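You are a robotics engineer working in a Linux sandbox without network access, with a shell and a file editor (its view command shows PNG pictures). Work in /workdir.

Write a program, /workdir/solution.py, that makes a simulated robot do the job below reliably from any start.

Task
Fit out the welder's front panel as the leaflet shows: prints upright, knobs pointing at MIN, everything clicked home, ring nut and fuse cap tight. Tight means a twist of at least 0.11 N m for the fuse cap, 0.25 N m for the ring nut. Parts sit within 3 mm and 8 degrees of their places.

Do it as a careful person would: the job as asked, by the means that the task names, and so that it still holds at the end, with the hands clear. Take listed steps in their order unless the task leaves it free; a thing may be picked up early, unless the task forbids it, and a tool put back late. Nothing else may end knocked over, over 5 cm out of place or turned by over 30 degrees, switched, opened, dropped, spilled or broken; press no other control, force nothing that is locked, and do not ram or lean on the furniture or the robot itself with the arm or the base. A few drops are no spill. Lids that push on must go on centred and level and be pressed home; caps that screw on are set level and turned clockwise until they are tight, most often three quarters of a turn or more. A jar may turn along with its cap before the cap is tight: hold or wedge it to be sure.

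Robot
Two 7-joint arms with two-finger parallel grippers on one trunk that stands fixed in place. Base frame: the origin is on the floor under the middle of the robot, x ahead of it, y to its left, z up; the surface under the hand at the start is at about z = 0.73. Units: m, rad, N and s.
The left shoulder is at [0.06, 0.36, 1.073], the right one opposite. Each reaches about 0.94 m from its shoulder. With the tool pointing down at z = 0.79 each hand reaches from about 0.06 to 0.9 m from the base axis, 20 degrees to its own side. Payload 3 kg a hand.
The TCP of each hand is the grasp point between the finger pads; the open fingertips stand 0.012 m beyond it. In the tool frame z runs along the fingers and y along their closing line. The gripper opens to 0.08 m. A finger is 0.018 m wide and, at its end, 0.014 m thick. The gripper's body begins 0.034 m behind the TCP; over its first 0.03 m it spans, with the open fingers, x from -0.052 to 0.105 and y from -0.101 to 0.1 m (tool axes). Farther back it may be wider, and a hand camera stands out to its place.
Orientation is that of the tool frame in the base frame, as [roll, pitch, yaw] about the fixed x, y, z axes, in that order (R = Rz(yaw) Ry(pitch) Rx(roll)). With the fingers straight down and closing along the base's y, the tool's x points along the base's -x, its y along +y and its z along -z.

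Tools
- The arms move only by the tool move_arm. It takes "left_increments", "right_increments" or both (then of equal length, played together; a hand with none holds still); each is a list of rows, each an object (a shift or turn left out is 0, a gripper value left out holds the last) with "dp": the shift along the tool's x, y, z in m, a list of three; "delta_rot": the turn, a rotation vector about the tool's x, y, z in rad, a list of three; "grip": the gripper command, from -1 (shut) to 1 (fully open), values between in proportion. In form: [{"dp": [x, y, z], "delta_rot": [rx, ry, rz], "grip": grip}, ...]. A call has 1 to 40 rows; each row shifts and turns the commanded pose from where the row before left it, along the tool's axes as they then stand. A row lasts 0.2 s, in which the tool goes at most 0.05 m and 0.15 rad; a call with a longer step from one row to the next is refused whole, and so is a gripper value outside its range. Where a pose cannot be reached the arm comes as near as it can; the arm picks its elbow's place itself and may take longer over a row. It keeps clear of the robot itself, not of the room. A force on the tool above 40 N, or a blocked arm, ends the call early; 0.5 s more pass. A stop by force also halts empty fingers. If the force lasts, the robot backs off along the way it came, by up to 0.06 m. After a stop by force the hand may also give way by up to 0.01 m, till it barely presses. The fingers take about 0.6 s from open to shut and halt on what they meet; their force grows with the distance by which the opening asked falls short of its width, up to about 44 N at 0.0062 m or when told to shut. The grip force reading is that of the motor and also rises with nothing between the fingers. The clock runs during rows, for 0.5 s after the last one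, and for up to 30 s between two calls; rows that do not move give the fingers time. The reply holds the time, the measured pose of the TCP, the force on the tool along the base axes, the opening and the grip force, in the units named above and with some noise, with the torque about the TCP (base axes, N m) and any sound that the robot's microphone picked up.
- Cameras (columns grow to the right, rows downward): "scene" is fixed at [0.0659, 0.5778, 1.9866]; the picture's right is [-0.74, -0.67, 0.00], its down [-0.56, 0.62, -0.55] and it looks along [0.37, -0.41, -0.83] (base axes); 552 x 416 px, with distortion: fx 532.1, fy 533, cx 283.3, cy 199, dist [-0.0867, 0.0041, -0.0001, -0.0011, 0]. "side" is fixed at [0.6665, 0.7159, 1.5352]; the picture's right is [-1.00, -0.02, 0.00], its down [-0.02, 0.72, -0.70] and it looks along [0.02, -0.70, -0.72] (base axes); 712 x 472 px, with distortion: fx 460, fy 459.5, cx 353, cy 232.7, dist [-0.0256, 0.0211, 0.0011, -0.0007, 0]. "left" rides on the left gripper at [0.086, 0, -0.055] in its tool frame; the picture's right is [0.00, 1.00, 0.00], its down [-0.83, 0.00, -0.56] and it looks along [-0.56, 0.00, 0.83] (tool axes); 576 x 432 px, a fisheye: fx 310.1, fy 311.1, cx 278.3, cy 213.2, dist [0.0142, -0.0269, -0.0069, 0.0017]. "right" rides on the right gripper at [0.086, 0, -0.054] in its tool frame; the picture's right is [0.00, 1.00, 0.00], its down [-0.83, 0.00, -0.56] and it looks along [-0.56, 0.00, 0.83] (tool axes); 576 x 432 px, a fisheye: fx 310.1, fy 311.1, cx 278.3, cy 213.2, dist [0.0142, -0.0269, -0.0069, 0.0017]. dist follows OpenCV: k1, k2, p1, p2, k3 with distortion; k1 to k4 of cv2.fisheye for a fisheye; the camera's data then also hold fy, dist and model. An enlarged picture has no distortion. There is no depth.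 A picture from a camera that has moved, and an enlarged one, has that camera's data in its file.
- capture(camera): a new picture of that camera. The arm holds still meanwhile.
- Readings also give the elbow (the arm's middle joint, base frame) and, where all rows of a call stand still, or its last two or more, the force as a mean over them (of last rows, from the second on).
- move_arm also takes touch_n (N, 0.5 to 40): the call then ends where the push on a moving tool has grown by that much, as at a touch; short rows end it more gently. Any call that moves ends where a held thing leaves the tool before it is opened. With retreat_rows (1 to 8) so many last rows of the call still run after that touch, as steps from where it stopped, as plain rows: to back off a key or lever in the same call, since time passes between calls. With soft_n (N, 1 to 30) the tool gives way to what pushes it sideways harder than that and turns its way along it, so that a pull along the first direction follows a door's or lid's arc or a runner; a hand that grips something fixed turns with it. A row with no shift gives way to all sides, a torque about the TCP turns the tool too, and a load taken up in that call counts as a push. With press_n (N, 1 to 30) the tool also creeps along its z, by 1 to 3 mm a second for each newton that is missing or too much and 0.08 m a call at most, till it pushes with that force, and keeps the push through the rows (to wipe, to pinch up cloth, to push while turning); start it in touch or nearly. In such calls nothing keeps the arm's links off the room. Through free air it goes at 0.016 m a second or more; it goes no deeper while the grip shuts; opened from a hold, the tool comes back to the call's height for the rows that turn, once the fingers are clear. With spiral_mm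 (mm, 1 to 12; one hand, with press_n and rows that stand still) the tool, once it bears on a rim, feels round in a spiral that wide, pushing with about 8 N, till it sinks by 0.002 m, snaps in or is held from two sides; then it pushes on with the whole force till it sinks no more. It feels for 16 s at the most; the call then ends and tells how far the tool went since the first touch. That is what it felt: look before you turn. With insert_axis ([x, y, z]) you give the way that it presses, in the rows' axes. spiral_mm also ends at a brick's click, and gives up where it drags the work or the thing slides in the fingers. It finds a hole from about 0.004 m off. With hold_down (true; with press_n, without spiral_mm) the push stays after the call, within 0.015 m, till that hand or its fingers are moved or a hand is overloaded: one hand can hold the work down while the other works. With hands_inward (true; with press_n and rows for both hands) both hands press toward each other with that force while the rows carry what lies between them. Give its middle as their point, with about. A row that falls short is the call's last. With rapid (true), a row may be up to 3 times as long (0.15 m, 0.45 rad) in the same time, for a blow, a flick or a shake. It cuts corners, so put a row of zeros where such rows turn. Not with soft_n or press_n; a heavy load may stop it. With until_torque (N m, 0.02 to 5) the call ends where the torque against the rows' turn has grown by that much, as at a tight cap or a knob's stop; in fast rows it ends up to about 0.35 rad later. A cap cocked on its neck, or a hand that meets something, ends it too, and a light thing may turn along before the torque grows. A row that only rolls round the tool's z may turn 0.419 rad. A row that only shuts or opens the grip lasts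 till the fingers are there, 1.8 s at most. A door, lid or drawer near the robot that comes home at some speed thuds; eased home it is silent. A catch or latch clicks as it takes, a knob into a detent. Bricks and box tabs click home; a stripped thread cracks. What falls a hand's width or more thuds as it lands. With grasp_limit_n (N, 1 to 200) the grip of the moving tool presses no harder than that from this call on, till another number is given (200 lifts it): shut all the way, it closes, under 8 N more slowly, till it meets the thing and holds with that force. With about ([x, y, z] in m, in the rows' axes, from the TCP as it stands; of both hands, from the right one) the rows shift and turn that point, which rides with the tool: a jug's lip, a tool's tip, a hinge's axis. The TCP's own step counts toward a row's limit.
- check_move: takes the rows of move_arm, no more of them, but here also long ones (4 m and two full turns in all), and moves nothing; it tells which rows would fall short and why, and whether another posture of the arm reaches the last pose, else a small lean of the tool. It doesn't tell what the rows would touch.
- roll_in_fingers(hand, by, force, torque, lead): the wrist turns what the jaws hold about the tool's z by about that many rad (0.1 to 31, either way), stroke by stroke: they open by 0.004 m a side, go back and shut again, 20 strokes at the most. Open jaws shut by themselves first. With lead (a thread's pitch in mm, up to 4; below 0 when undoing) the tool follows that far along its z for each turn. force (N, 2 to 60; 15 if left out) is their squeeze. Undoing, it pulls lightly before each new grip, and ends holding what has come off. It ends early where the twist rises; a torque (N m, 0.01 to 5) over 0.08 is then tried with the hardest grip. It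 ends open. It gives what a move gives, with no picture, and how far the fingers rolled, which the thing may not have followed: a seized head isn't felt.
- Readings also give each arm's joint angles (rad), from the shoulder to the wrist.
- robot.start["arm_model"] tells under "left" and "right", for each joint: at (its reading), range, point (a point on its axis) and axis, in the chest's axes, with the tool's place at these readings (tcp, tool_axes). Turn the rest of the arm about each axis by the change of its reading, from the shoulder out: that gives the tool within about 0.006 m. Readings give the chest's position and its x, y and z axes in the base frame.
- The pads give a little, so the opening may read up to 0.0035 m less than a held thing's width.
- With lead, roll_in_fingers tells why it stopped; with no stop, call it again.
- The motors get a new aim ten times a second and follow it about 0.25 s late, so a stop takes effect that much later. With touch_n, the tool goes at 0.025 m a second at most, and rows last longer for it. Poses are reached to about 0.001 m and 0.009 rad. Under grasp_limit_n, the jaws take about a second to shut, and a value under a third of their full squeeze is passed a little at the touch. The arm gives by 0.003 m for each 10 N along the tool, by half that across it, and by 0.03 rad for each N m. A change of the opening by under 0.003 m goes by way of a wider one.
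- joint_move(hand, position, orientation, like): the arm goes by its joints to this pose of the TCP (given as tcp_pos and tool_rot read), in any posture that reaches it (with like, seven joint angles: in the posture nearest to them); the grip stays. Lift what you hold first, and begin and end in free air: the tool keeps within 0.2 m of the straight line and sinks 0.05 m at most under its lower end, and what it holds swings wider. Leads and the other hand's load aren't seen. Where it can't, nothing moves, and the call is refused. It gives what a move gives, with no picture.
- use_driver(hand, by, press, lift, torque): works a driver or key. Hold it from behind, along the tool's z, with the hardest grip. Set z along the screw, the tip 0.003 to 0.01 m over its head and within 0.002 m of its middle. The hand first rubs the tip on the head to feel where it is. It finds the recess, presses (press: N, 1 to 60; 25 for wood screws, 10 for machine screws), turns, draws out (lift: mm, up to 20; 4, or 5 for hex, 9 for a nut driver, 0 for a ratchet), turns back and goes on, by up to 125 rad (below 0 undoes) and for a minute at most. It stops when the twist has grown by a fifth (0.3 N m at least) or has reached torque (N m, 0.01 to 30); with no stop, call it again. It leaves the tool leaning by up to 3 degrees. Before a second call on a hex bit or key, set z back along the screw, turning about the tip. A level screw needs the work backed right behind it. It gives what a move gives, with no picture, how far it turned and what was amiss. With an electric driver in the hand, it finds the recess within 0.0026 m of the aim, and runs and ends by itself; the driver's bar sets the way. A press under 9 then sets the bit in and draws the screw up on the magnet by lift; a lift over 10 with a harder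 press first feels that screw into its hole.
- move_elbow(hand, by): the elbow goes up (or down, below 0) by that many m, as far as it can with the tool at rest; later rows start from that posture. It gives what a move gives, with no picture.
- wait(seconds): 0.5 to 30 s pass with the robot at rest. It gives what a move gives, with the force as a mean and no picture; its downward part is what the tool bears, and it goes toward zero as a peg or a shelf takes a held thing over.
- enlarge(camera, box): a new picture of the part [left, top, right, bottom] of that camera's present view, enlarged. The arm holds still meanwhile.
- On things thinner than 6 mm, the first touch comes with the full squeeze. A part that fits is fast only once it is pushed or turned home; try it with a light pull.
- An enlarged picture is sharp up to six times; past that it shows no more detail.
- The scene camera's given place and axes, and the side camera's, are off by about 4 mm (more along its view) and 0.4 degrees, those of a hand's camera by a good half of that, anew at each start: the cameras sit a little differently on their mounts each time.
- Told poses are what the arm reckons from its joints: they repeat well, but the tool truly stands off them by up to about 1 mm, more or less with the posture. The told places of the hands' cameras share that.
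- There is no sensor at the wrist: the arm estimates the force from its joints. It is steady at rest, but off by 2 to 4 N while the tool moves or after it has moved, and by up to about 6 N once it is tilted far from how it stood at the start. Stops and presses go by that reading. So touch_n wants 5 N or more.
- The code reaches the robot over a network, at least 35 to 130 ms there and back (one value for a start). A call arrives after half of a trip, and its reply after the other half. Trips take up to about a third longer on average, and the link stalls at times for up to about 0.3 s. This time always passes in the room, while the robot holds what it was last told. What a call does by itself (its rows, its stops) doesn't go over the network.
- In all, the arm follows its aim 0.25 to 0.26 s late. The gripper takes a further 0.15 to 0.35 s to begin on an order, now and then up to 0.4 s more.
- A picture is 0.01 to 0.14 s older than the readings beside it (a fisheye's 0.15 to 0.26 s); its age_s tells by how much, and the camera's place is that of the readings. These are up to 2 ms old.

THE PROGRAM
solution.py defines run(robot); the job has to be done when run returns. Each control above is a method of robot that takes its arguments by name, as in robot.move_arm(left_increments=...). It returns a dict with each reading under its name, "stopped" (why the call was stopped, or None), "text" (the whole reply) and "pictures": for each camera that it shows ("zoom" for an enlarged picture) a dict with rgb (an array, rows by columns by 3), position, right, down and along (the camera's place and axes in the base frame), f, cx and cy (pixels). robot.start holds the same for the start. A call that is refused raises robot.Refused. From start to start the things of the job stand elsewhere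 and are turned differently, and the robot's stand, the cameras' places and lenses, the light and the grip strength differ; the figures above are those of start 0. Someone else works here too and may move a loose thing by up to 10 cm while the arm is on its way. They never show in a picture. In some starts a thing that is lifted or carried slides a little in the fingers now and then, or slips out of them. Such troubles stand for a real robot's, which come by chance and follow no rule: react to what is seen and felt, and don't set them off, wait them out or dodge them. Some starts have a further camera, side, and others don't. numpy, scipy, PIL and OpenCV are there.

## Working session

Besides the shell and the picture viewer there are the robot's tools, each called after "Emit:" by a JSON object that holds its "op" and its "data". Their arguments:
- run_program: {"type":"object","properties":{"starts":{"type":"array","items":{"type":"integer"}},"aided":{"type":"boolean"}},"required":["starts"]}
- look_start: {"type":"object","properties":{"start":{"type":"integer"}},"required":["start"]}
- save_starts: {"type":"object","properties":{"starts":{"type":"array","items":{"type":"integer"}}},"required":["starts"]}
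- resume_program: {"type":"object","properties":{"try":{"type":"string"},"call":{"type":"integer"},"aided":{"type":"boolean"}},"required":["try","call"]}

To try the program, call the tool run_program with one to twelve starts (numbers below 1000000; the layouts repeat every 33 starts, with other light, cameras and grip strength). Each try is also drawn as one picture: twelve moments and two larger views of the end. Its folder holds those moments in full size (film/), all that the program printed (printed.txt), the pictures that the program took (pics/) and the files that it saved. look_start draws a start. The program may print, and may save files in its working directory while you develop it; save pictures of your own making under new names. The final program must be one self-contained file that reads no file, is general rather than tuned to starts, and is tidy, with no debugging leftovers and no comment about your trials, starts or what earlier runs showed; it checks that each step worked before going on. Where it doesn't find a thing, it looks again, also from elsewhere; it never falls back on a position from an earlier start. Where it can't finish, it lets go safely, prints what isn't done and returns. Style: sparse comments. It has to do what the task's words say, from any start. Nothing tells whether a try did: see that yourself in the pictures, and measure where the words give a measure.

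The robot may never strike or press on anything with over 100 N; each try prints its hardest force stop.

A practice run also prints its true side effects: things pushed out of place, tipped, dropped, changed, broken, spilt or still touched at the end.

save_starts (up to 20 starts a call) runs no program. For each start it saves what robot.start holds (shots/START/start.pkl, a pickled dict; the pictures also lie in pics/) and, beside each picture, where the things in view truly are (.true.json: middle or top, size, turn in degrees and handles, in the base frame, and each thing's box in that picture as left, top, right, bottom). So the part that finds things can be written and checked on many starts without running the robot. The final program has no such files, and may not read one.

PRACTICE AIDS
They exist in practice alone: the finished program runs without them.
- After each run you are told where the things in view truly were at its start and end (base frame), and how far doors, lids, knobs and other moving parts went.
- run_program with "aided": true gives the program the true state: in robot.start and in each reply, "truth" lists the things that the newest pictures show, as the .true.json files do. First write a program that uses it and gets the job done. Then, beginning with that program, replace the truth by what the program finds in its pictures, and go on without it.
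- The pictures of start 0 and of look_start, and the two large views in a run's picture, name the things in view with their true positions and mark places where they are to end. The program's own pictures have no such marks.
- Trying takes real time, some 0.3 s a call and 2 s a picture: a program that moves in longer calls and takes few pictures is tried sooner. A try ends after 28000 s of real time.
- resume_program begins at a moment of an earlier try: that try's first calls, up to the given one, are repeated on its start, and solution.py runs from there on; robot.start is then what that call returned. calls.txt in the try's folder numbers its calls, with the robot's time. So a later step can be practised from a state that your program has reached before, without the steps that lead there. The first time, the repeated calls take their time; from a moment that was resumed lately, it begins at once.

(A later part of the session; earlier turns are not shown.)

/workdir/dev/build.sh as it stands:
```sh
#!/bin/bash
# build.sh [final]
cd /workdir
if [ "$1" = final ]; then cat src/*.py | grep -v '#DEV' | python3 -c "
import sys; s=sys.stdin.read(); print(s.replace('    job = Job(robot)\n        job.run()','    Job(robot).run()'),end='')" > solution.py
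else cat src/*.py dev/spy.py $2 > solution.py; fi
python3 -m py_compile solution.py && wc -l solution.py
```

```bash
cd /workdir; cat src/d_parts.py
```

```text
# ---------------------------------------------------------------- the parts

NEUTRAL = np.array([0.29, 0.11])
# Tone (brightness, two hues), and its spread in brightness, in saturation and across it.
MATERIALS = {
    "black": ((-0.72, 0.24, 0.09), (0.36, 0.10, 0.05)),
    "shade": ((-0.80, 0.08, 0.04), (0.42, 0.13, 0.05)),
    "white": ((0.60, 0.31, 0.09), (0.28, 0.06, 0.06)),
    "cream": ((0.35, 0.35, -0.08), (0.35, 0.07, 0.07)),
    "steel": ((0.10, 0.20, 0.06), (0.48, 0.11, 0.06)),
    "grey": ((0.15, 0.27, 0.14), (0.26, 0.04, 0.04)),
    "brass": ((-0.15, 0.48, -0.58), (0.40, 0.26, 0.10)),
    "red": ((-0.27, 1.17, 0.12), (0.28, 0.30, 0.08)),
    "blue": ((-0.15, -0.06, 0.67), (0.26, 0.20, 0.10)),
    "green": ((-0.20, -0.52, -0.45), (0.26, 0.22, 0.08)),
    "yellow": ((0.12, 0.52, -0.88), (0.25, 0.30, 0.08)),
    "orange": ((-0.08, 0.83, -0.48), (0.30, 0.15, 0.08)),
}


def oblong(width, depth, z, x=0.0, y=0.0):
    return np.array([(x + a * width / 2, y + b * depth / 2, z) for a, b in ((1, 1), (-1, 1), (-1, -1), (1, -1))])


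def stroke(x0, y0, x1, y1, width, z):
    along = np.array([x1 - x0, y1 - y0, 0.0])
    across = np.cross((0, 0, 1), along) / np.linalg.norm(along) * width / 2
    start = np.array([x0, y0, z])
    return np.array([start - across, start + along - across, start + along + across, start + across])


def solid(material, *outlines, marks=()):
    """A convex body with flat marks on it; a mark's corners run anticlockwise as seen from outside."""
    return material, np.vstack(outlines), marks


def drum(material, diameter, bottom, top, chamfer=0.0, marks=()):
    foot = [disc(diameter - 2 * chamfer, bottom)] if chamfer else []
    return solid(material, *foot, disc(diameter, bottom + chamfer), disc(diameter, top), marks=marks)


class Shape:
    """A part as a stack of convex bodies, in mm from the middle of its foot, its print along y."""

    def __init__(self, *solids, square=False, turned=False):
        self.parts, self.square, self.turned = solids, square, turned or square
        self.materials = sorted(({s[0] for s in solids} | {m[0] for s in solids for m in s[2]}) - {"any"})
        self.colour = next(name for name in [*reversed(MATERIALS), "gleam"] if name in self.materials)
        label = {name: i + 1 for i, name in enumerate(self.materials)} | {"any": 0}
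        chunks, self.solids = [], []

        def keep(points):
            first = sum(map(len, chunks))
            chunks.append(points * MM)
            return slice(first, first + len(points))

        for material, points, marks in solids:
            faces = [(label[name], keep(p), np.cross(p[1] - p[0], p[2] - p[1]), p[0] * MM) for name, p in marks]
            self.solids.append((label[material], keep(points), points[:, 2].min() * MM, faces))
        self.points = np.vstack(chunks)
        self.bodies = [self.points[span] for _, span, _, _ in self.solids]
        self.hull = np.vstack(self.bodies)
        self.middle = np.array([0, 0, (self.hull[:, 2].min() + self.hull[:, 2].max()) / 2])
        self.radius = np.linalg.norm(self.hull - self.middle, axis=1).max()
        self.foot = self.hull[:, 2].min()

    def head(self):
        """What shows of the part when its stem is in a hole."""
        return Shape(*self.parts[1:], square=self.square, turned=self.turned) if self.parts[1:] else self

    def draw(self, labels, pixels, eye):
        """Paints the materials as seen from eye (in the part's frame)."""
        pixels = (pixels * 16).astype(np.int32)
        below = [s for s in self.solids if s[2] < eye[2]]
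        for label, span, _, faces in self.solids[:len(below) - 1 if below else None:-1] + below:
            cv2.fillConvexPoly(labels, cv2.convexHull(pixels[span]), label, shift=4)
            for mark, outline, normal, point in faces:
                if normal @ (eye - point) > 0:
                    cv2.fillConvexPoly(labels, pixels[outline], mark, shift=4)


def meter(colour):
    face = [(colour, oblong(45, 21, 24, y=2.5)), ("white", oblong(45, 4.2, 24, y=-11)),
            ("any", oblong(21.5, 9.4, 24, -5.3, 2.6)), ("any", oblong(7, 9.4, 24, 13.7, 2.6))]
    return Shape(solid("black", oblong(42, 23, 0), oblong(44.4, 25.6, 1.5), oblong(44.4, 25.6, 17)),
                 solid("black", oblong(49, 30, 17), oblong(49, 30, 22), oblong(46, 27, 23.8), marks=face),
                 square=True)


def rocker(colour):
    def sloped(points):
        return points + np.outer(points[:, 1], (0, 0, 0.173))

    signs = [("ink", stroke(0, 2, 0, 10, 1, 27.3)), ("ink", disc(6.6, 27.3, 12) - (0, 7, 0)),
             (colour, disc(4.6, 27.3, 12) - (0, 7, 0))]
    return Shape(solid("black", oblong(18.6, 25.6, 0), oblong(21, 28, 1.5), oblong(21, 28, 17)),
                 solid("black", oblong(24.6, 31.6, 17), oblong(24.6, 31.6, 22.5), oblong(22.6, 29.6, 24)),
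                 solid(colour, oblong(18.8, 26, 24), sloped(oblong(18.8, 26, 27.25)),
                       marks=[(name, sloped(points)) for name, points in signs]),
                 square=True)


def lens(colour):
    return Shape(drum("shade", 12, 0, 17, 1.2), drum("steel", 16.5, 17, 23.5),
                 solid(colour, disc(14, 23.5), disc(13.5, 27), disc(10, 30)))


def terminal(colour):
    socket = [("brass", disc(18, 30)), ("any", disc(10, 30))]
    return Shape(drum(colour, 22, 0, 17, 1.2), drum(colour, 31.4, 17, 30, marks=socket))


def knob(colour):
    side = np.array([(12, -1.1, 3.5), (12, 1.1, 3.5), (12, 1.1, 19), (12, -1.1, 19)])
    pointer = [("white", points @ yawed(225 * DEG).T) for points in (stroke(1, 0, 12, 0, 2.2, 19.2), side)]
    return Shape(drum("black", 28.6, 0, 3),
                 drum("black", 23.6, 3, 18.3, marks=[(colour, disc(20.6, 18.8)), *pointer]), turned=True)


def connector():
    holes = [("black", disc(d, 36, 12) + (x, y, 0))
             for x, y, d in ((0, 3.4, 8.5), (0, -8.2, 4), (-8, -4.7, 2.4), (8, -4.7, 2.4))]
    return Shape(drum("brass", 23, 0, 18, 1.2), drum("brass", 35.6, 18, 22),
                 drum("brass", 25.8, 22, 36, marks=holes), turned=True)


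def fuse_cap():
    letters = [(-7.1, -2, -7.1, 2), (-7.1, 1.7, -4.4, 1.7), (-7.1, 0, -4.6, 0), (-3.4, -1.2, -3.4, 2),
               (-0.7, -1.2, -0.7, 2), (-3.1, -1.7, -1, -1.7), (0.6, 1.7, 3, 1.7), (0.5, 0.9, 3.2, -0.8),
               (0.4, -1.7, 3, -1.7), (4.5, -2, 4.5, 2), (4.5, 1.7, 7.3, 1.7), (4.5, 0, 7.1, 0), (4.5, -1.7, 7.4, -1.7)]
    return Shape(solid("black", disc(22.4, 0), disc(22.4, 21.8), disc(20, 23),
                       marks=[("ink", stroke(*line, 0.5, 23)) for line in letters]), turned=True)


BUSH = Shape(drum("orange", 31, 0, 15, 1.2), drum("orange", 38.4, 15, 22, marks=[("any", disc(24, 22))]))
NUT = Shape(drum("black", 51.6, 0, 22, marks=[("any", disc(28, 22)), ("any", disc(41, 0)[::-1])]))
FUSE = Shape(drum("steel", 6, 0, 6), drum("cream", 5.4, 6, 26), drum("steel", 6, 26, 32))
FUSE_IN_HOLE = Shape(drum("gap", 7.8, 20, 20.1), drum("any", 5.8, 20.1, 30.5), drum("gleam", 5.8, 30.5, 32))
FUSE_IN_HOLDER = Shape(drum("any", 5.4, 21, 26), drum("steel", 6, 26, 32))


class Part:
    def __init__(self, name, shape, hole, seat, entry, tip, clicks=False, thread=None):
        """hole: x, y on the panel; seat, entry: its foot's height over the panel when pushed in and when
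        it first meets the hole; tip: how far up it the fingertips hold it (all mm).
        thread: its lead (mm), how far it screws down (mm) and the twist to give it (N m)."""
        self.name, self.shape, self.clicks, self.thread = name, shape, clicks, thread
        self.head = FUSE_IN_HOLE if shape is FUSE else shape.head()
        self.hole, self.seat, self.entry, self.tip = np.array(hole) * MM, seat * MM, entry * MM, tip * MM
        self.pose, self.guess, self.last_seen, self.mounted = None, None, None, False

    @property
    def middle(self):
        return apply(self.pose, self.shape.middle)

    def twin_of(self, other):
        """Whether the two differ in colour only."""
        return np.array_equal(self.shape.hull, other.shape.hull)

    def target(self, panel):
        return panel @ frame([*self.hole, self.seat])


def leaflet_steps():
    return [
        Part("volt meter", meter("red"), (-88, 66), -17, 0, 18.2, clicks=True),
        Part("amp meter", meter("blue"), (-18, 66), -17, 0, 18.2, clicks=True),
        Part("gas rocker", rocker("grey"), (48, 66), -17, 0, 18.2, clicks=True),
        Part("power rocker", rocker("red"), (100, 66), -17, 0, 18.2, clicks=True),
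        Part("ready lens", lens("green"), (48, 16), -17, 0, 18.2, clicks=True),
        Part("overheat lens", lens("yellow"), (100, 16), -17, 0, 18.2, clicks=True),
        Part("insulating bush", BUSH, (32, -60), -5, 10, 16),
        Part("torch connector", connector(), (32, -60), -1, 17, 24),
        Part("ring nut", NUT, (32, -60), 8.3, 24, 8, thread=(2, 5.3, 0.35)),
        Part("fuse", FUSE, (104, -56), -13, 8, 23.5),
        Part("fuse cap", fuse_cap(), (104, -56), 4.5, 19, 10, thread=(1, 3, 0.16)),
        Part("plus terminal", terminal("red"), (-48, -66), -17, 0, 19, clicks=True),
        Part("minus terminal", terminal("black"), (-100, -66), -17, 0, 19, clicks=True),
        Part("voltage knob", knob("red"), (-88, 4), 2, 14, 6, clicks=True),
        Part("speed knob", knob("blue"), (-18, 4), 2, 14, 6, clicks=True),
    ]


# ---------------------------------------------------------------- fitting shapes to pictures

def material_density(tones, material):
    tone, spread = MATERIALS[material]
    hue = np.array(tone[1:]) - NEUTRAL
    x, y = hue / (np.linalg.norm(hue) + 1e-9)
    axes = np.float32([[1, 0, 0], [0, x, -y], [0, y, x]]) / np.float32(spread)
    distance = np.square((tones - np.float32(tone)) @ axes).sum(-1)
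    return np.exp(-distance / 2) / np.float32(15.75 * np.prod(spread))


def surround_density(tones, surround):
    """How common each pixel's tone is round about, in full light or in shadow."""
    step, low, size = np.array([0.12, 0.04, 0.04]), np.array([-2.2, -1.2, -1.8]), (32, 80, 80)
    bins = np.clip(((tones - low) / step).astype(int), 0, np.array(size) - 1)
    index = np.ravel_multi_index(tuple(np.moveaxis(bins, -1, 0)), size)
    counts = np.bincount(index[surround], minlength=np.prod(size)).reshape(size).astype(np.float32)
    counts[:-2] += 0.25 * counts[2:] + 0
    counts[:-4] += 0.10 * counts[4:]
    density = ndimage.gaussian_filter(counts, 0.9, truncate=3) / (counts.sum() + 1) / np.prod(step)
    return density.ravel()[index].astype(np.float32)


class Patch:
    """What one view shows round a place, laid on a plane through it, as evidence for each material."""

    def __init__(self, view, plane, reach, cell, bench=None):
        self.cell, self.half, self.local = cell, round(reach / cell), inverse(plane)
        self.eye, self.camera = view.position, apply(self.local, view.position)
        offsets = (np.indices((2 * self.half + 1,) * 2)[::-1] - self.half) * cell
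        points = apply(plane, np.dstack([*offsets, 0 * offsets[0]]))
        shrink = cell * view.focal[0] / np.linalg.norm(self.camera)
        tones = cv2.GaussianBlur(view.tones, (0, 0), 0.4 * shrink) if shrink > 1.5 else view.tones
        self.tones, self.seen = view.resample(tones, points)
        self.surround = surround_density(self.tones, self.seen & (np.hypot(*offsets) > 0.8 * reach))
        if bench is not None:
            rays = self.eye - points
            share = ((plane[:3, 3] - points) * rays).sum(-1) / np.square(rays).sum(-1)
            self.seen &= bench.in_sight(points + rays * share[..., None], self.eye)
        self.maps, self.stacks = {}, {}

    def evidence(self, material):
        if material not in self.maps:
            if material == "ink":
                level = self.tones[..., 0]
                value = np.clip((level - cv2.GaussianBlur(level, (0, 0), 1.2 * MM / self.cell)) * 40, -2, 6)
            elif material in ("gap", "gleam"):
                # A hole is darker than the board round it, and bright metal is bluer.
                board = self.tones[self.seen & (likeness(self.tones, BOARD, 0.1) > 0.5)]
                level, _, blue = np.moveaxis(self.tones - (np.median(board, 0) if len(board) else BOARD), -1, 0)
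                value = np.clip(-level / 0.07 - 2.5 if material == "gap" else
                                np.minimum(blue / 0.022 - 2.5, level / 0.1 + 4), -2, 2)
            else:
                ratio = (material_density(self.tones, material) + 0.05) / (self.surround + 0.1)
                value = np.clip(np.log(ratio), -2, 2)
            self.maps[material] = (value * self.seen * (self.cell / MM) ** 2 / 2).astype(np.float32)
        return self.maps[material]

    def render(self, shape, pose):
        points = apply(self.local @ pose, shape.points)
        stretch = self.camera[2] / np.maximum(self.camera[2] - points[:, 2:], 0.01)
        pixels = (self.camera[:2] + (points[:, :2] - self.camera[:2]) * stretch) / self.cell + self.half
        labels = np.zeros(self.seen.shape, np.uint8)
        shape.draw(labels, pixels, (self.eye - pose[:3, 3]) @ pose[:3, :3])
        return labels

    def score(self, shape, pose):
        """The area (mm2) that agrees with the shape, less the area that disagrees."""
        if shape not in self.stacks:
            maps = [self.evidence(name) for name in shape.materials]
            self.stacks[shape] = np.concatenate([0 * maps[0], *maps]).ravel()
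        labels = self.render(shape, pose).ravel()
        inside = np.flatnonzero(labels)
        return float(self.stacks[shape][labels[inside] * np.intp(labels.size) + inside].sum())

    def area(self, shape, pose):
        return np.count_nonzero(self.render(shape, pose) * self.seen) * (self.cell / MM) ** 2

    def bare(self, shape, pose):
        """The share of the shape's outline in which the mat or a board shows."""
        tones = self.tones[(self.render(shape, pose) > 0) & self.seen]
        ground = np.maximum(likeness(tones, MAT, 0.09), likeness(tones, BOARD, 0.05) * (tones[:, 0] > 0))
        return np.count_nonzero(ground > 0.5) / max(len(tones), 100 * (MM / self.cell) ** 2)

    def scores_around(self, shape, pose, span):
        """The score for every shift along the plane by up to span cells."""
        labels = self.render(shape, pose)[span:-span, span:-span]
        scores = np.zeros((2 * span + 1,) * 2, np.float32)
        for label, name in enumerate(shape.materials, 1):
            mask = np.uint8(labels == label)
            x, y, width, height = cv2.boundingRect(mask)
            if width and name != "ink":
                window = self.evidence(name)[y:y + height + 2 * span, x:x + width + 2 * span]
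                scores += cv2.matchTemplate(window, np.float32(mask[y:y + height, x:x + width]), cv2.TM_CCORR)
        return scores

    def ink_score(self, shape, pose):
        """The score and the area of the shape's print, which may be shifted a little."""
        span = round(1.4 * MM / self.cell)
        mask = np.uint8(self.render(shape, pose) == shape.materials.index("ink") + 1)[span:-span, span:-span]
        x, y, width, height = cv2.boundingRect(mask)
        if not width:
            return 0, 0
        window = self.evidence("ink")[y:y + height + 2 * span, x:x + width + 2 * span]
        scores = cv2.matchTemplate(window, np.float32(mask[y:y + height, x:x + width]), cv2.TM_CCORR)
        return scores.max(), np.count_nonzero(mask * self.seen[span:-span, span:-span]) * (self.cell / MM) ** 2

    def colour_score(self, shape, pose):
        """The score and the area of the shape's most telling material alone."""
        mask = self.render(shape, pose) == shape.materials.index(shape.colour) + 1
        return self.evidence(shape.colour)[mask].sum(), np.count_nonzero(mask & self.seen) * (self.cell / MM) ** 2


def total_score(patches, shape, pose):
    return sum(patch.score(shape, pose) for patch in patches) / len(patches)


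def agreement(patches, shape, pose):
    """From -1 to 1: how well the pictures bear the pose out."""
    area = sum(patch.area(shape, pose) for patch in patches) / len(patches)
    return total_score(patches, shape, pose) / max(area, 20)


def nudged(shape, pose, change):
    """The pose shifted by change[:3] and turned by change[3:] about the shape's middle."""
    middle = apply(pose, shape.middle)
    rotation = turn(change[3:]) @ pose[:3, :3]
    return frame(middle + change[:3] - rotation @ shape.middle, rotation)


def refine(patches, shape, pose, freedoms, steps, penalty=lambda pose: 0.0):
    """Climbs to the best pose along the freedoms (rows of shift and turn), with ever smaller steps."""
    freedoms = np.array(freedoms, float) * ([1] * 3 + [1.5 / shape.radius] * 3)

    def cost(x):
        trial = nudged(shape, pose, x @ freedoms)
        return penalty(trial) - total_score(patches, shape, trial)

    for step in steps:
        simplex = np.vstack([np.zeros(len(freedoms)), np.eye(len(freedoms)) * step])
        options = {"initial_simplex": simplex - simplex.mean(0), "xatol": step / 12, "fatol": 1e9, "maxfev": 220}
        result = minimize(cost, simplex[0], method="Nelder-Mead", options=options)
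        if result.fun < cost(simplex[0]):
            pose = nudged(shape, pose, result.x @ freedoms)
    return pose


def freedoms_of(shape, pose, upright):
    spin = [np.r_[0, 0, 0, pose[:3, 2]]] if shape.turned else []
    if upright:
        return [*np.eye(6)[:2], *spin]
    return [*np.eye(6)[:3], np.r_[0, 0, 0, pose[:3, 0]], np.r_[0, 0, 0, pose[:3, 1]], *spin]


def best_spin(patches, shape, pose):
    if not shape.turned:
        return pose
    spins = (0, math.pi) if shape.square else np.arange(0, 360, 6) * DEG
    poses = [pose @ frame(rotation=yawed(angle)) for angle in spins]
    if "ink" in shape.materials and not shape.square:
        return max(poses, key=lambda spun: sum(patch.ink_score(shape, spun)[0] for patch in patches))
    return max(poses, key=lambda spun: total_score(patches, shape, spun))


def attitudes(shape, lying):
    """Rotations in which the shape may rest, for a first search."""
    if not lying:
        return [yawed(a * DEG) for a in range(0, 360, 15 if shape.square else 360)]
    spins = (0, 90, 180, 270) if shape.square else (0,)
    tilts = (20, 82) if shape.square else (25, 55, 80, 105, 130, 155)
    leaning = [yawed(a * DEG) @ turn([t * DEG, 0, 0]) @ yawed(s * DEG)
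               for a in range(0, 360, 24) for t in tilts for s in spins]
    return leaning + [r @ DOWN for r in attitudes(shape, False)]


def resting(shape, rotation, xy, floor):
    lowest = (shape.hull @ rotation[2]).min()
    return frame(np.r_[xy - (rotation @ shape.middle)[:2], floor - lowest], rotation)


def search(patches, shape, xy, floor, lying, span=10 * MM):
    """Resting poses near xy, the likeliest first. The patches lie on one level plane."""
    cell = patches[0].cell
    cells, found = round(span / cell), []
    for rotation in attitudes(shape, lying):
        pose = resting(shape, rotation, xy, floor)
        _, score, _, place = cv2.minMaxLoc(sum(p.scores_around(shape, pose, cells) for p in patches))
        found.append((score, shifted(pose, np.r_[(np.array(place) - cells) * cell, 0])))
    return [pose for _, pose in sorted(found, key=lambda f: -f[0])]
```

```bash
cd /workdir; cat src/c_bench.py src/b_view.py; cat dev/off.py dev/show.py dev/ed.py
```

```text
# ---------------------------------------------------------------- the panel and the bench

PANEL_Z, BOARD_Z = TABLE_Z + 0.041, TABLE_Z + 0.024
# The panel's prints in its own frame (x right, y up, mm): middle of the ink, width, height.
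PRINTS = np.array([
    (-87.86, 90.12, 38, 9), (-17.83, 90.11, 33, 9), (47.92, 89.82, 25, 9), (99.37, 90.21, 39, 8),
    (-87.47, 36.03, 49, 8), (-18.48, 36.14, 56, 7), (48, 16, 22, 22), (100, 16, 22, 22),
    (46.58, -1.87, 37, 8), (99.26, -1.71, 26, 9), (104.15, -77.92, 30, 9), (32.03, -95.68, 39, 8),
    (-48, -92, 13, 13), (-100, -92, 13, 4), (-107.23, -18.73, 15, 7), (-37.29, -18.76, 15, 7),
    (-69.69, -18.75, 16, 6), (0.47, -18.76, 16, 6)])
BENCH = Grid((0.2, 1.2), (-0.9, 0.8), 2 * MM)


def disc_kernel(diameter, cell=BENCH.cell):
    size = int(round(diameter / cell)) | 1
    return cv2.getStructuringElement(cv2.MORPH_ELLIPSE, (size, size))


def opened(mask, diameter):
    return cv2.morphologyEx(mask.astype(np.uint8), cv2.MORPH_OPEN, disc_kernel(diameter)) > 0


def grown(mask, margin):
    return cv2.dilate(mask.astype(np.uint8), disc_kernel(2 * margin)) > 0


def ink(view, points, cell):
    """Bright thin strokes as they lie on a plane."""
    grey, seen = view.resample(view.rgb.max(2).astype(np.float32), points)
    size = int(6 * MM / cell) | 1
    return cv2.morphologyEx(grey, cv2.MORPH_TOPHAT, np.ones((size, size), np.uint8)), seen


def print_pattern(points):
    """Where the panel has ink, at points in its frame."""
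    pattern = np.zeros(points.shape[:-1], np.float32)
    for x, y, width, height in PRINTS * MM:
        dx, dy = np.abs(points[..., 0] - x), np.abs(points[..., 1] - y)
        ring = width == height > 20 * MM
        pattern[np.abs(np.hypot(dx, dy) - 9 * MM) < 2 * MM if ring else (dx < width / 2) & (dy < height / 2)] = 1
    return pattern


def blend(views, grid, z, measure):
    """The mean of measure(view, points) over the views, the steeper ones counting more."""
    points = grid.points(z)
    total, weights = np.zeros(grid.shape), np.full(grid.shape, 1e-9)
    for view in views:
        values, seen = measure(view, points)
        rays = view.position - points
        weight = seen * (rays[..., 2] / np.linalg.norm(rays, axis=-1)) ** 6
        total += weight * values
        weights += weight
    return (total / weights).astype(np.float32)


def like(tone, spread):
    def measure(view, points):
        tones, seen = view.resample(view.tones, points)
        return likeness(tones, tone, spread), seen
    return measure


def find_panel(views):
    """The panel's pose from its pattern of prints, or None."""
    face = cv2.blur(blend(views, BENCH, PANEL_Z, like(PANEL_FACE, 0.2)), (9, 9))
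    strokes = blend(views, BENCH, PANEL_Z, lambda view, points: ink(view, points, BENCH.cell))
    strokes = cv2.GaussianBlur(np.sqrt(strokes) * np.minimum(face * 4, 1), (0, 0), 1)
    window = Grid((-0.17, 0.17), (-0.17, 0.17), BENCH.cell)
    best = (0.3, None)
    for yaw in np.arange(-180, 180, 2) * DEG:
        local = window.points(0) @ yawed(yaw)
        inside = (np.abs(local[..., 0]) < 0.13) & (np.abs(local[..., 1]) < 0.103)
        pattern = cv2.GaussianBlur(print_pattern(local), (0, 0), 1)
        pattern = (pattern - pattern[inside].mean()) * inside
        scores = cv2.matchTemplate(strokes, pattern, cv2.TM_CCORR) / np.abs(pattern).sum()
        _, score, _, (column, row) = cv2.minMaxLoc(scores)
        if score > best[0]:
            best = score, frame(BENCH.at((row, column), PANEL_Z) - [*window.origin, 0], yawed(yaw))
    return best[1]


def print_sightings(view, panel):
    """The prints that a view shows clearly: their points on the panel, and their pixels."""
    grid = Grid((-0.15, 0.15), (-0.12, 0.12), 0.5 * MM)
    local = grid.points(0)
    strokes, seen = ink(view, apply(panel, local), grid.cell)
    strokes *= seen
    pattern = print_pattern(local)[24:-24, 24:-24]
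    scores = cv2.matchTemplate(np.sqrt(strokes), pattern - pattern.mean(), cv2.TM_CCORR)
    shift = np.array(cv2.minMaxLoc(scores)[3][::-1]) - 24
    points, pixels = [], []
    for x, y, width, height in PRINTS * MM:
        middle = grid.cells((x, y)) + shift
        for _ in range(2):
            low, high = (np.round(middle + side * (np.array([width, height]) / 2 + 2 * MM) / grid.cell).astype(int)
                         for side in (-1, 1))
            window = slice(max(low[0], 0), high[0] + 1), slice(max(low[1], 0), high[1] + 1)
            bright = np.percentile(strokes[window], 95)
            if not seen[window].all() or bright < 15:
                break
            middle = ndimage.center_of_mass(np.clip(strokes[window] / bright - 0.3, 0, 0.5)) + np.maximum(low, 0)
        else:
            if np.linalg.norm(middle - shift - grid.cells((x, y))) * grid.cell < 3 * MM:
                points.append((x, y, 0))
                pixels.append(view.project(apply(panel, grid.at(middle, 0))))
    return np.array(points), np.array(pixels)


def calibrate(views, panel):
    """Fits the hand cameras' mounts and the panel's pose to the prints.

    Returns the panel's pose, and its pose as each arm reckons places."""
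    hands = {view.arm.name: view.arm for view in views}
    for _ in range(2):
        sightings = [(view, *print_sightings(view, panel)) for view in views]
        sightings = [s for s in sightings if len(s[1]) >= 6]
        if {s[0].arm.name for s in sightings} != set(HANDS):
            raise Trouble("the panel's prints are not clear")

        def panels(x):
            common = frame(panel[:3, 3] + x[:3], yawed(x[3]) @ panel[:3, :3])
            return common, {"left": shifted(common, x[4:7]), "right": shifted(common, -x[4:7])}

        def misfit(x):
            common, own = panels(x)
            mounts, wobbles = dict(zip(HANDS, x[7:19].reshape(2, 6))), x[19:].reshape(-1, 6)
            errors = [[(common[2, 3] - PANEL_Z) / (0.5 * MM)], x[4:7] / (0.4 * MM),
                      x[7:19] / np.tile([3 * MM] * 3 + [0.004] * 3, 2),
                      (wobbles / ([0.3 * MM] * 3 + [0.001] * 3)).ravel()]
            for (view, points, pixels), wobble in zip(sightings, wobbles):
                view.place(mounts[view.arm.name] + wobble)
                off = (view.project(apply(own[view.arm.name], points)) - pixels).ravel() / 0.25
                errors.append(off / (1 + off ** 2 / 4) ** 0.25)
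            return np.concatenate(errors)

        start = np.zeros(19 + 6 * len(sightings))
        start[7:19] = np.concatenate([hands[name].correction for name in HANDS])
        fit = least_squares(misfit, start, x_scale=MM, max_nfev=15)
        panel, own = panels(fit.x)
        for name, mount in zip(HANDS, fit.x[7:19].reshape(2, 6)):
            hands[name].correction = mount
        for view in views:
            view.place(view.arm.correction)
    DEBUG['cal'] = fit, sightings #DEV
    return panel, own


def mat_seen(views):
    """Cells of the bench where some view shows bare mat."""
    points = BENCH.points(TABLE_Z)
    best = np.zeros(BENCH.shape, np.float32)
    for view in views:
        values, seen = like(MAT, 0.14)(view, points)
        best = np.maximum(best, values * seen)
    return opened(best > 0.5, 10 * MM)


def mat_extent(mat):
    """The near, far, right and left limits of the mat; there may be walls beyond them."""
    broad = opened(mat, 40 * MM)
    rows, columns = np.nonzero(broad.sum(1) > 40)[0], np.nonzero(broad.sum(0) > 40)[0]
    if not len(rows) or not len(columns):
        raise Trouble("the bench is not in view")
    (near, right, _), (far, left, _) = BENCH.at([(rows[0], columns[0]), (rows[-1], columns[-1])], 0)
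    return near, far, right, left


class Bench:
    """Heights of everything but the loose parts."""

    def __init__(self, views, panel):
        points = BENCH.points(TABLE_Z)
        mat = mat_seen(views)
        self.near, self.far, self.right, self.left = mat_extent(mat)
        self.inside = ((points[..., :2] > (self.near + 0.02, self.right + 0.015))
                       & (points[..., :2] < (self.far - 0.03, self.left - 0.015))).all(-1)
        local = np.abs(apply(inverse(panel), points)[..., :2]) / MM
        self.jig = (local < (158, 118)).all(-1)
        self.panel = (local < (135, 105)).all(-1)
        self.boards = self.find_boards(views, (local < (520, 260)).all(-1) & ~self.jig)
        self.floor = np.full(BENCH.shape, TABLE_Z, np.float32)
        self.floor[self.jig] = TABLE_Z + 7 * MM
        self.floor[(local < (145, 103)).all(-1)] = PANEL_Z - 5 * MM
        self.floor[self.panel] = PANEL_Z
        self.floor[self.boards] = BOARD_Z
        for x, y, radius, height in PANEL_FITTINGS:
            BENCH.fill(self.floor, apply(panel, (disc(2 * radius, 0) + (x, y, 0)) * MM), PANEL_Z + height * MM)

        covered = ~mat & ~grown(self.jig | self.boards, 14 * MM)
        covered |= ~opened(~covered, 30 * MM) & ~grown(self.jig | self.boards, 60 * MM)
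        self.foreign = ndimage.binary_opening(covered, np.ones((35, 35)))
        behind = self.foreign & (points[..., 0] > panel[0, 3] + 0.125)
        self.floor[self.foreign] = TABLE_Z + 50 * MM
        # A tent card rises steeply from its front edge.
        rise = np.cumsum(behind, 0) * BENCH.cell * 3.0
        self.floor[behind] = TABLE_Z + np.clip(rise, 0.01, 0.275)[behind]
        self.floor[(points[..., 0] > self.far + 0.01) | (points[..., 1] < self.right - 0.005)] = 2.0

    def height(self, points, heights=None):
        heights = self.floor if heights is None else heights
        cells = np.round(BENCH.cells(points)).astype(int)
        return heights[np.clip(cells[..., 0], 0, BENCH.shape[0] - 1), np.clip(cells[..., 1], 0, BENCH.shape[1] - 1)]

    def in_sight(self, points, eye):
        rays = eye - points
        rays /= np.linalg.norm(rays, axis=-1, keepdims=True)
        clear = np.ones(points.shape[:-1], bool)
        for distance in (0.004, 0.012, 0.022, 0.035, 0.08, 0.15):
            passing = points + rays * distance
            clear &= passing[..., 2] > self.height(passing) - 2 * MM
        return clear

    def find_boards(self, views, region):
        beige = blend(views, BENCH, BOARD_Z, like(BOARD, 0.07)) > 0.4
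        labels, count = ndimage.label(opened(ndimage.binary_fill_holes(beige & region), 24 * MM))
        boards = np.zeros(BENCH.shape, np.uint8)
        for label in range(1, count + 1):
            cells = np.argwhere(labels == label)
            box = cv2.minAreaRect(cells.astype(np.float32))
            if len(cells) * BENCH.cell ** 2 > 0.03 and max(box[1]) * BENCH.cell < 0.24:
                BENCH.fill(boards, BENCH.at(cv2.boxPoints(box), 0), 1)
        return boards > 0


def disc(diameter, z, count=20):
    angles = np.arange(count) * 2 * math.pi / count
    return np.column_stack([np.cos(angles) * diameter / 2, np.sin(angles) * diameter / 2, np.full(count, z)])


# What stands up from the panel: x, y, radius, height (mm).
PANEL_FITTINGS = [(32, -60, 20, 10), (104, -56, 11, 8), (-88, 4, 6, 14), (-18, 4, 6, 14),
                  (-141, 41, 10, 6), (141, 41, 10, 6), (-141, -26, 10, 6), (141, -26, 10, 6)]


# ---------------------------------------------------------------- pictures

MAT_HUES = np.array([-0.34, -0.07])
MAT, BOARD, PANEL_FACE = np.array([[0, 0, 0], [0.55, 0.32, 0], [-0.1, 0.18, 0.33]])


def likeness(tones, tone, spread):
    return np.exp(-((tones[..., 1] - tone[1]) ** 2 + (tones[..., 2] - tone[2]) ** 2) / spread ** 2)


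def corners(x, y, z):
    return np.array([[a, b, c] for a in x for b in y for c in z], float)


def finger_blocks(opening):
    """Convex pieces of the two fingers, as corner points in the tool frame."""
    blocks = []
    for side in (-1, 1):
        def level(z, half_width, inner, outer):
            return corners((-half_width, half_width), side * (opening / 2 / MM + np.array([inner, outer])), (z,))
        blocks.append(np.vstack([level(12, 9, 0, 12), level(-7, 9.5, 0, 17)]) * MM)
        blocks.append(np.vstack([level(-5, 10, 3, 17), level(-24, 11, 5, 27), level(-36, 11, -2, 28)]) * MM)
    return blocks


class View:
    """One picture with the place of its camera."""

    def __init__(self, picture, arm):
        self.arm, self.tool, self.opening = arm, arm.pose, arm.opening
        self.rgb = np.ascontiguousarray(picture["rgb"], np.uint8)
        self.told = camera_frame(picture)
        self.focal = np.array([picture["f"], picture.get("fy", picture["f"])])
        self.centre = np.array([picture["cx"], picture["cy"]]) - 0.4
        self.fisheye = picture["dist"] if picture.get("model") == "fisheye" else None
        self.place(arm.correction)
        self.valid = self.unobstructed()
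        self.tones = self.balanced()

    def place(self, correction):
        self.pose = self.told @ frame(correction[:3], turn(correction[3:]))
        self.position = self.pose[:3, 3]

    def project(self, points):
        local = (np.asarray(points) - self.position) @ self.pose[:3, :3]
        return lens_pixels(local, self.focal, self.centre, self.fisheye)

    def rays(self, pixels):
        flat = (np.asarray(pixels, float) - self.centre) / self.focal
        depth = np.ones(flat.shape[:-1] + (1,))
        if self.fisheye is not None:
            seen = angle = np.linalg.norm(flat, axis=-1, keepdims=True) + 1e-9
            for _ in range(5):
                angle = seen / fisheye_stretch(angle, self.fisheye)
            flat, depth = flat / seen * np.sin(angle), np.cos(angle)
        return np.concatenate([flat, depth], -1) @ self.pose[:3, :3].T

    def on_level(self, pixels, z):
        rays = self.rays(pixels)
        return self.position + rays * ((z - self.position[2]) / np.minimum(rays[..., 2:], -1e-3))

    def unobstructed(self):
        height, width = self.rgb.shape[:2]
        valid = np.ones((height, width), np.uint8)
        if self.fisheye is not None:
            rows, columns = np.ogrid[:height, :width]
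            valid[np.hypot(columns - self.centre[0], rows - self.centre[1]) > 305] = 0
        palm = [corners((0.01, 0.028), (y, y + 0.02), (-0.05, -0.034)) for y in np.arange(-0.1, 0.09, 0.02)]
        for block in finger_blocks(self.opening) + palm:
            pixels = np.clip(self.project(apply(self.tool, block)), -3000, 3000)
            cv2.fillConvexPoly(valid, cv2.convexHull(pixels.astype(np.int32)), 0)
        margin = 2 * int(self.focal[0] * 0.012) + 1
        return cv2.erode(valid, np.ones((margin, margin), np.uint8)) if self.fisheye is not None else valid

    def balanced(self):
        """Brightness and two hues (log scale), relative to the bench mat."""
        logs = np.log(cv2.GaussianBlur(self.rgb.astype(np.float32), (0, 0), 0.7) + 10)
        tones = np.dstack([logs.mean(2), logs[..., 0] - logs[..., 1], logs[..., 2] - logs[..., 1]])
        sample = tones[::3, ::3][self.valid[::3, ::3] > 0]
        if self.fisheye is not None:
            mat = np.linalg.norm(sample[:, 1:] - MAT_HUES, axis=1) < 0.18
            if mat.mean() > 0.2:
                self.arm.mat_tones.append(np.median(sample[mat], 0))
        usual, *hues = np.median(self.arm.mat_tones or [np.r_[np.median(sample[:, 0]), MAT_HUES]], 0)
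        levels = [sample[np.linalg.norm(sample[:, 1:] - hues - tone[1:], axis=1) < 0.06, 0] - tone[0]
                  for tone in (MAT, BOARD, PANEL_FACE)]
        levels = np.concatenate(levels)
        level = np.clip(np.median(levels) if len(levels) > 0.05 * len(sample) else usual, usual - 0.25, usual + 0.4)
        return tones - np.float32([level, *hues])

    def resample(self, image, points):
        """The image's values at a grid of points, and where they are in view."""
        pixels = self.project(points).astype(np.float32)
        values = cv2.remap(image, pixels[..., 0], pixels[..., 1], cv2.INTER_LINEAR)
        return values, cv2.remap(self.valid, pixels[..., 0], pixels[..., 1], cv2.INTER_NEAREST) > 0


def fisheye_stretch(angle, k):
    square = angle * angle
    return 1 + square * (k[0] + square * (k[1] + square * (k[2] + square * k[3])))


def lens_pixels(local, focal, centre, fisheye):
    if fisheye is None:
        return centre + focal * local[..., :2] / np.maximum(local[..., 2:], 1e-3)
    radius = np.linalg.norm(local[..., :2], axis=-1, keepdims=True) + 1e-9
    angle = np.minimum(np.arctan2(radius, local[..., 2:]), 1.3)
    return centre + focal * local[..., :2] / radius * angle * fisheye_stretch(angle, fisheye)


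class Grid:
    """A level raster over the table: rows run along x, columns along y."""

    def __init__(self, x, y, cell):
        self.origin, self.cell = np.array([x[0], y[0]]), cell
        self.shape = round((x[1] - x[0]) / cell), round((y[1] - y[0]) / cell)

    def points(self, z):
        rows, columns = np.indices(self.shape)
        return self.at(np.stack([rows, columns], -1), z)

    def at(self, cells, z):
        xy = self.origin + np.asarray(cells) * self.cell
        return np.concatenate([xy, np.full(xy.shape[:-1] + (1,), z)], -1)

    def cells(self, points):
        return (np.asarray(points)[..., :2] - self.origin) / self.cell

    def fill(self, image, points, value):
        outline = cv2.convexHull(np.round(self.cells(points)[:, ::-1] * 16).astype(np.int32))
        cv2.fillConvexPoly(image, outline, value, shift=4)
import sys,glob,json,pickle,os
import numpy as np,cv2
cv2.setNumThreads(1)
sys.path.insert(0,'/workdir/dev')
from sheet import sheet
for f in sorted(glob.glob('/workdir/src/*.py')): exec(compile(open(f).read(),f,'exec'))
exec(open('/workdir/dev/spy.py').read()); print=_print
np.set_printoptions(precision=3,suppress=True,linewidth=170)
def loadpic(f):
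    c=json.load(open(f[:-4]+'.json')); c['rgb']=cv2.imread(f)[:,:,::-1].copy(); return c
def files(run): return sorted(glob.glob(f'/workdir/runs/{run}/pics/*.png'),key=lambda f:int(f.split('/')[-1].split('_')[0]))
MOUNT=frame([0.086,0,-0.0545],np.array([[0,1,0],[-0.8277,0,-0.5612],[-0.5612,0,0.8277]]).T)
class Fake:
    def __init__(s,name): s.name=name; s.correction=np.zeros(6); s.opening=.08; s.mat_tones=[]
def survey(start):
    run=f'011_start{start}'; log=pickle.load(open(f'/workdir/runs/{run}/log.pkl','rb'))
    fs=[f for f in files(run) if not f.split('/')[-1].startswith('000')]
    V=[];truth={}; arms={h:Fake(h) for h in HANDS}
    for f,r in zip(fs,log):
        h=f.split('_')[-1][:-4]; a=arms[h]
        p=loadpic(f); a.pose=camera_frame(p)@inverse(MOUNT)
        V.append(View(p,a)); truth.update({t['name']:t for t in r['truth']})
    return V,truth
STARTS=[33,35,37,38,39,50,51,52,53,57,59,60]
def save(im,f='a.png'): cv2.imwrite('/workdir/view/'+f,np.ascontiguousarray(im[...,::-1]) if im.ndim==3 else im)
def up(im): return np.ascontiguousarray(im[::-1,::-1])
def tile(ims,cols):
    h=max(i.shape[0] for i in ims); w=max(i.shape[1] for i in ims); out=[]
    for i in ims:
        if i.ndim==2: i=np.dstack([i]*3)
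        c=np.zeros((h,w,3),np.uint8); c[:i.shape[0],:i.shape[1]]=i; out.append(c)
    while len(out)%cols: out.append(np.zeros((h,w,3),np.uint8))
    return np.vstack([np.hstack(out[i:i+cols]) for i in range(0,len(out),cols)])
HE0={'right':np.array([1.65,-3.15,-0.39,-1.61,1.36,-2.65])/1000,'left':np.array([1.12,-0.52,-5.34,-2.14,-1.06,0.71])/1000}
def mkview(f,h,opening=.08,he=None,hues=None):
    a=Fake(h); p=loadpic(f); a.pose=camera_frame(p)@inverse(MOUNT); a.opening=opening
    if he is not None: a.correction=he
    if hues is not None: a.mat_hues=list(hues)
    return View(p,a)
def overlay(v,shape,pose,size=300,rad=None,g=.7):
    c=apply(pose,shape.middle); d=v.position-c; d/=np.linalg.norm(d); x=np.cross(v.pose[:3,1],d); x/=np.linalg.norm(x)
    plane=frame(c,np.column_stack([x,np.cross(d,x),d])); rad=rad or shape.radius*1.35
    p=Patch(v,plane,rad,rad*2/size); off=(np.indices(p.seen.shape)[::-1]-p.half)*p.cell
    im,ok=v.resample(v.rgb,apply(plane,np.dstack([*off,0*off[0]]))); im=(255*(im/255.)**g).astype(np.uint8); im[~ok,0]=np.minimum(im[~ok,0].astype(int)+40,255)
    L=p.render(shape,pose); e=(L!=np.roll(L,1,0))|(L!=np.roll(L,1,1)); im[e]=(255,0,255); return im[:size,:size][:,::-1].copy()
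def label(im,t,y=14): im=np.ascontiguousarray(im); cv2.putText(im,t,(3,y),0,.45,(255,255,0),1,cv2.LINE_AA); return im
PARTS={p.name:p for p in leaflet_steps()}; PARTS['panel fuse']=PARTS['fuse']
def truepose(t): return frame([*t['centre'][:2],t['foot_top_z'][0]],yawed(t['yaw']*DEG))
class Run:
    def __init__(s,run):
        s.dir=glob.glob(f'/workdir/runs/{run}*')[0]; d=pickle.load(open(s.dir+'/data.pkl','rb')); s.__dict__.update(d)
        fs=[f for f in files(s.dir.split('/')[-1]) if not f.split('/')[-1].startswith('000')]
        assert len(fs)==len(s.pics),(len(fs),len(s.pics))
        s.by={p['n']:dict(p,file=f) for p,f in zip(s.pics,fs)}
        s.B=Bench.__new__(Bench); s.B.__dict__.update(d['bench'])
    def view(s,n):
        p=s.by[n]; a=Fake(p['hand']); a.pose=p['pose']; a.opening=p['opening']; a.correction=p['correction']; a.mat_tones=list(p['tones']) if 'tones' in p else [np.r_[4.45,p['hues']]]*9
        return View(loadpic(p['file']),a)
    def before(s,n,k): return [m for m in s.by if m<=n][-k:]
    def im(s,n,size=380,g=.7): return label(cv2.resize((255*(cv2.imread(s.by[n]['file'])[...,::-1]/255.)**g).astype(np.uint8),(size,size),interpolation=cv2.INTER_AREA),str(n))
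import sys,re,glob
# show.py run [regex] : lines round troubles
for d in sorted(glob.glob(f'/workdir/runs/{sys.argv[1]}*')):
    L=open(d+'/log.txt').read().splitlines(); print('==',d.split('/')[-1])
    short=lambda l: re.sub(r'stopped in row (\d+) \((\w+) hand\): ',r'row\1 ',l).replace('the force on the tool changed by as much as was asked; the commanded pose now lies on the row\'s line, as far along as the tool got','touch').replace(' or is held from two sides; the commanded pose is now the measured one','').replace('; the commanded pose is now the measured one','')
    W=int(sys.argv[4]) if len(sys.argv)>4 else 230
    if len(sys.argv)>3:
        for l in L:
            if int(sys.argv[2])<=int(l.split()[0][1:])<=int(sys.argv[3]): print(short(l)[:W])
    else:
        for l in L:
            if re.search(sys.argv[2],l): print(short(l)[:W])
A,B,C,D,E_,F,G=['/workdir/src/'+x for x in 'a_core.py b_view.py c_bench.py d_parts.py e_find.py f_plan.py g_job.py'.split()]
def sub(f,a,b):
    s=open(f).read(); assert s.count(a)==1,(f,a,s.count(a)); open(f,'w').write(s.replace(a,b))
def between(f,a,b,new):
    "replace from the start of a up to (not including) b"
    s=open(f).read(); assert s.count(a)==1,(f,a,s.count(a)); i=s.index(a); j=s.index(b,i+len(a)) if b else len(s); open(f,'w').write(s[:i]+new+s[j:])
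```

```bash
cd /workdir; dev/build.sh dev; nproc; free -g; df -h /workdir | tail -1; ls runs | tail -20
```

```text
1998 solution.py
2
               total        used        free      shared  buff/cache   available
Mem:               3           0           3           0           0           3
Swap:              0           0           0
/dev/vda        252G  2.7G   79G   4% /
011_start52
011_start53
011_start57
011_start59
011_start60
012_start34
012_start36
013_start34
014_start34
014_start37
014_start39
014_start53
015_start35
015_start37
015_start38
015_start39
015_start44
015_start50
015_start52
015_start59
```

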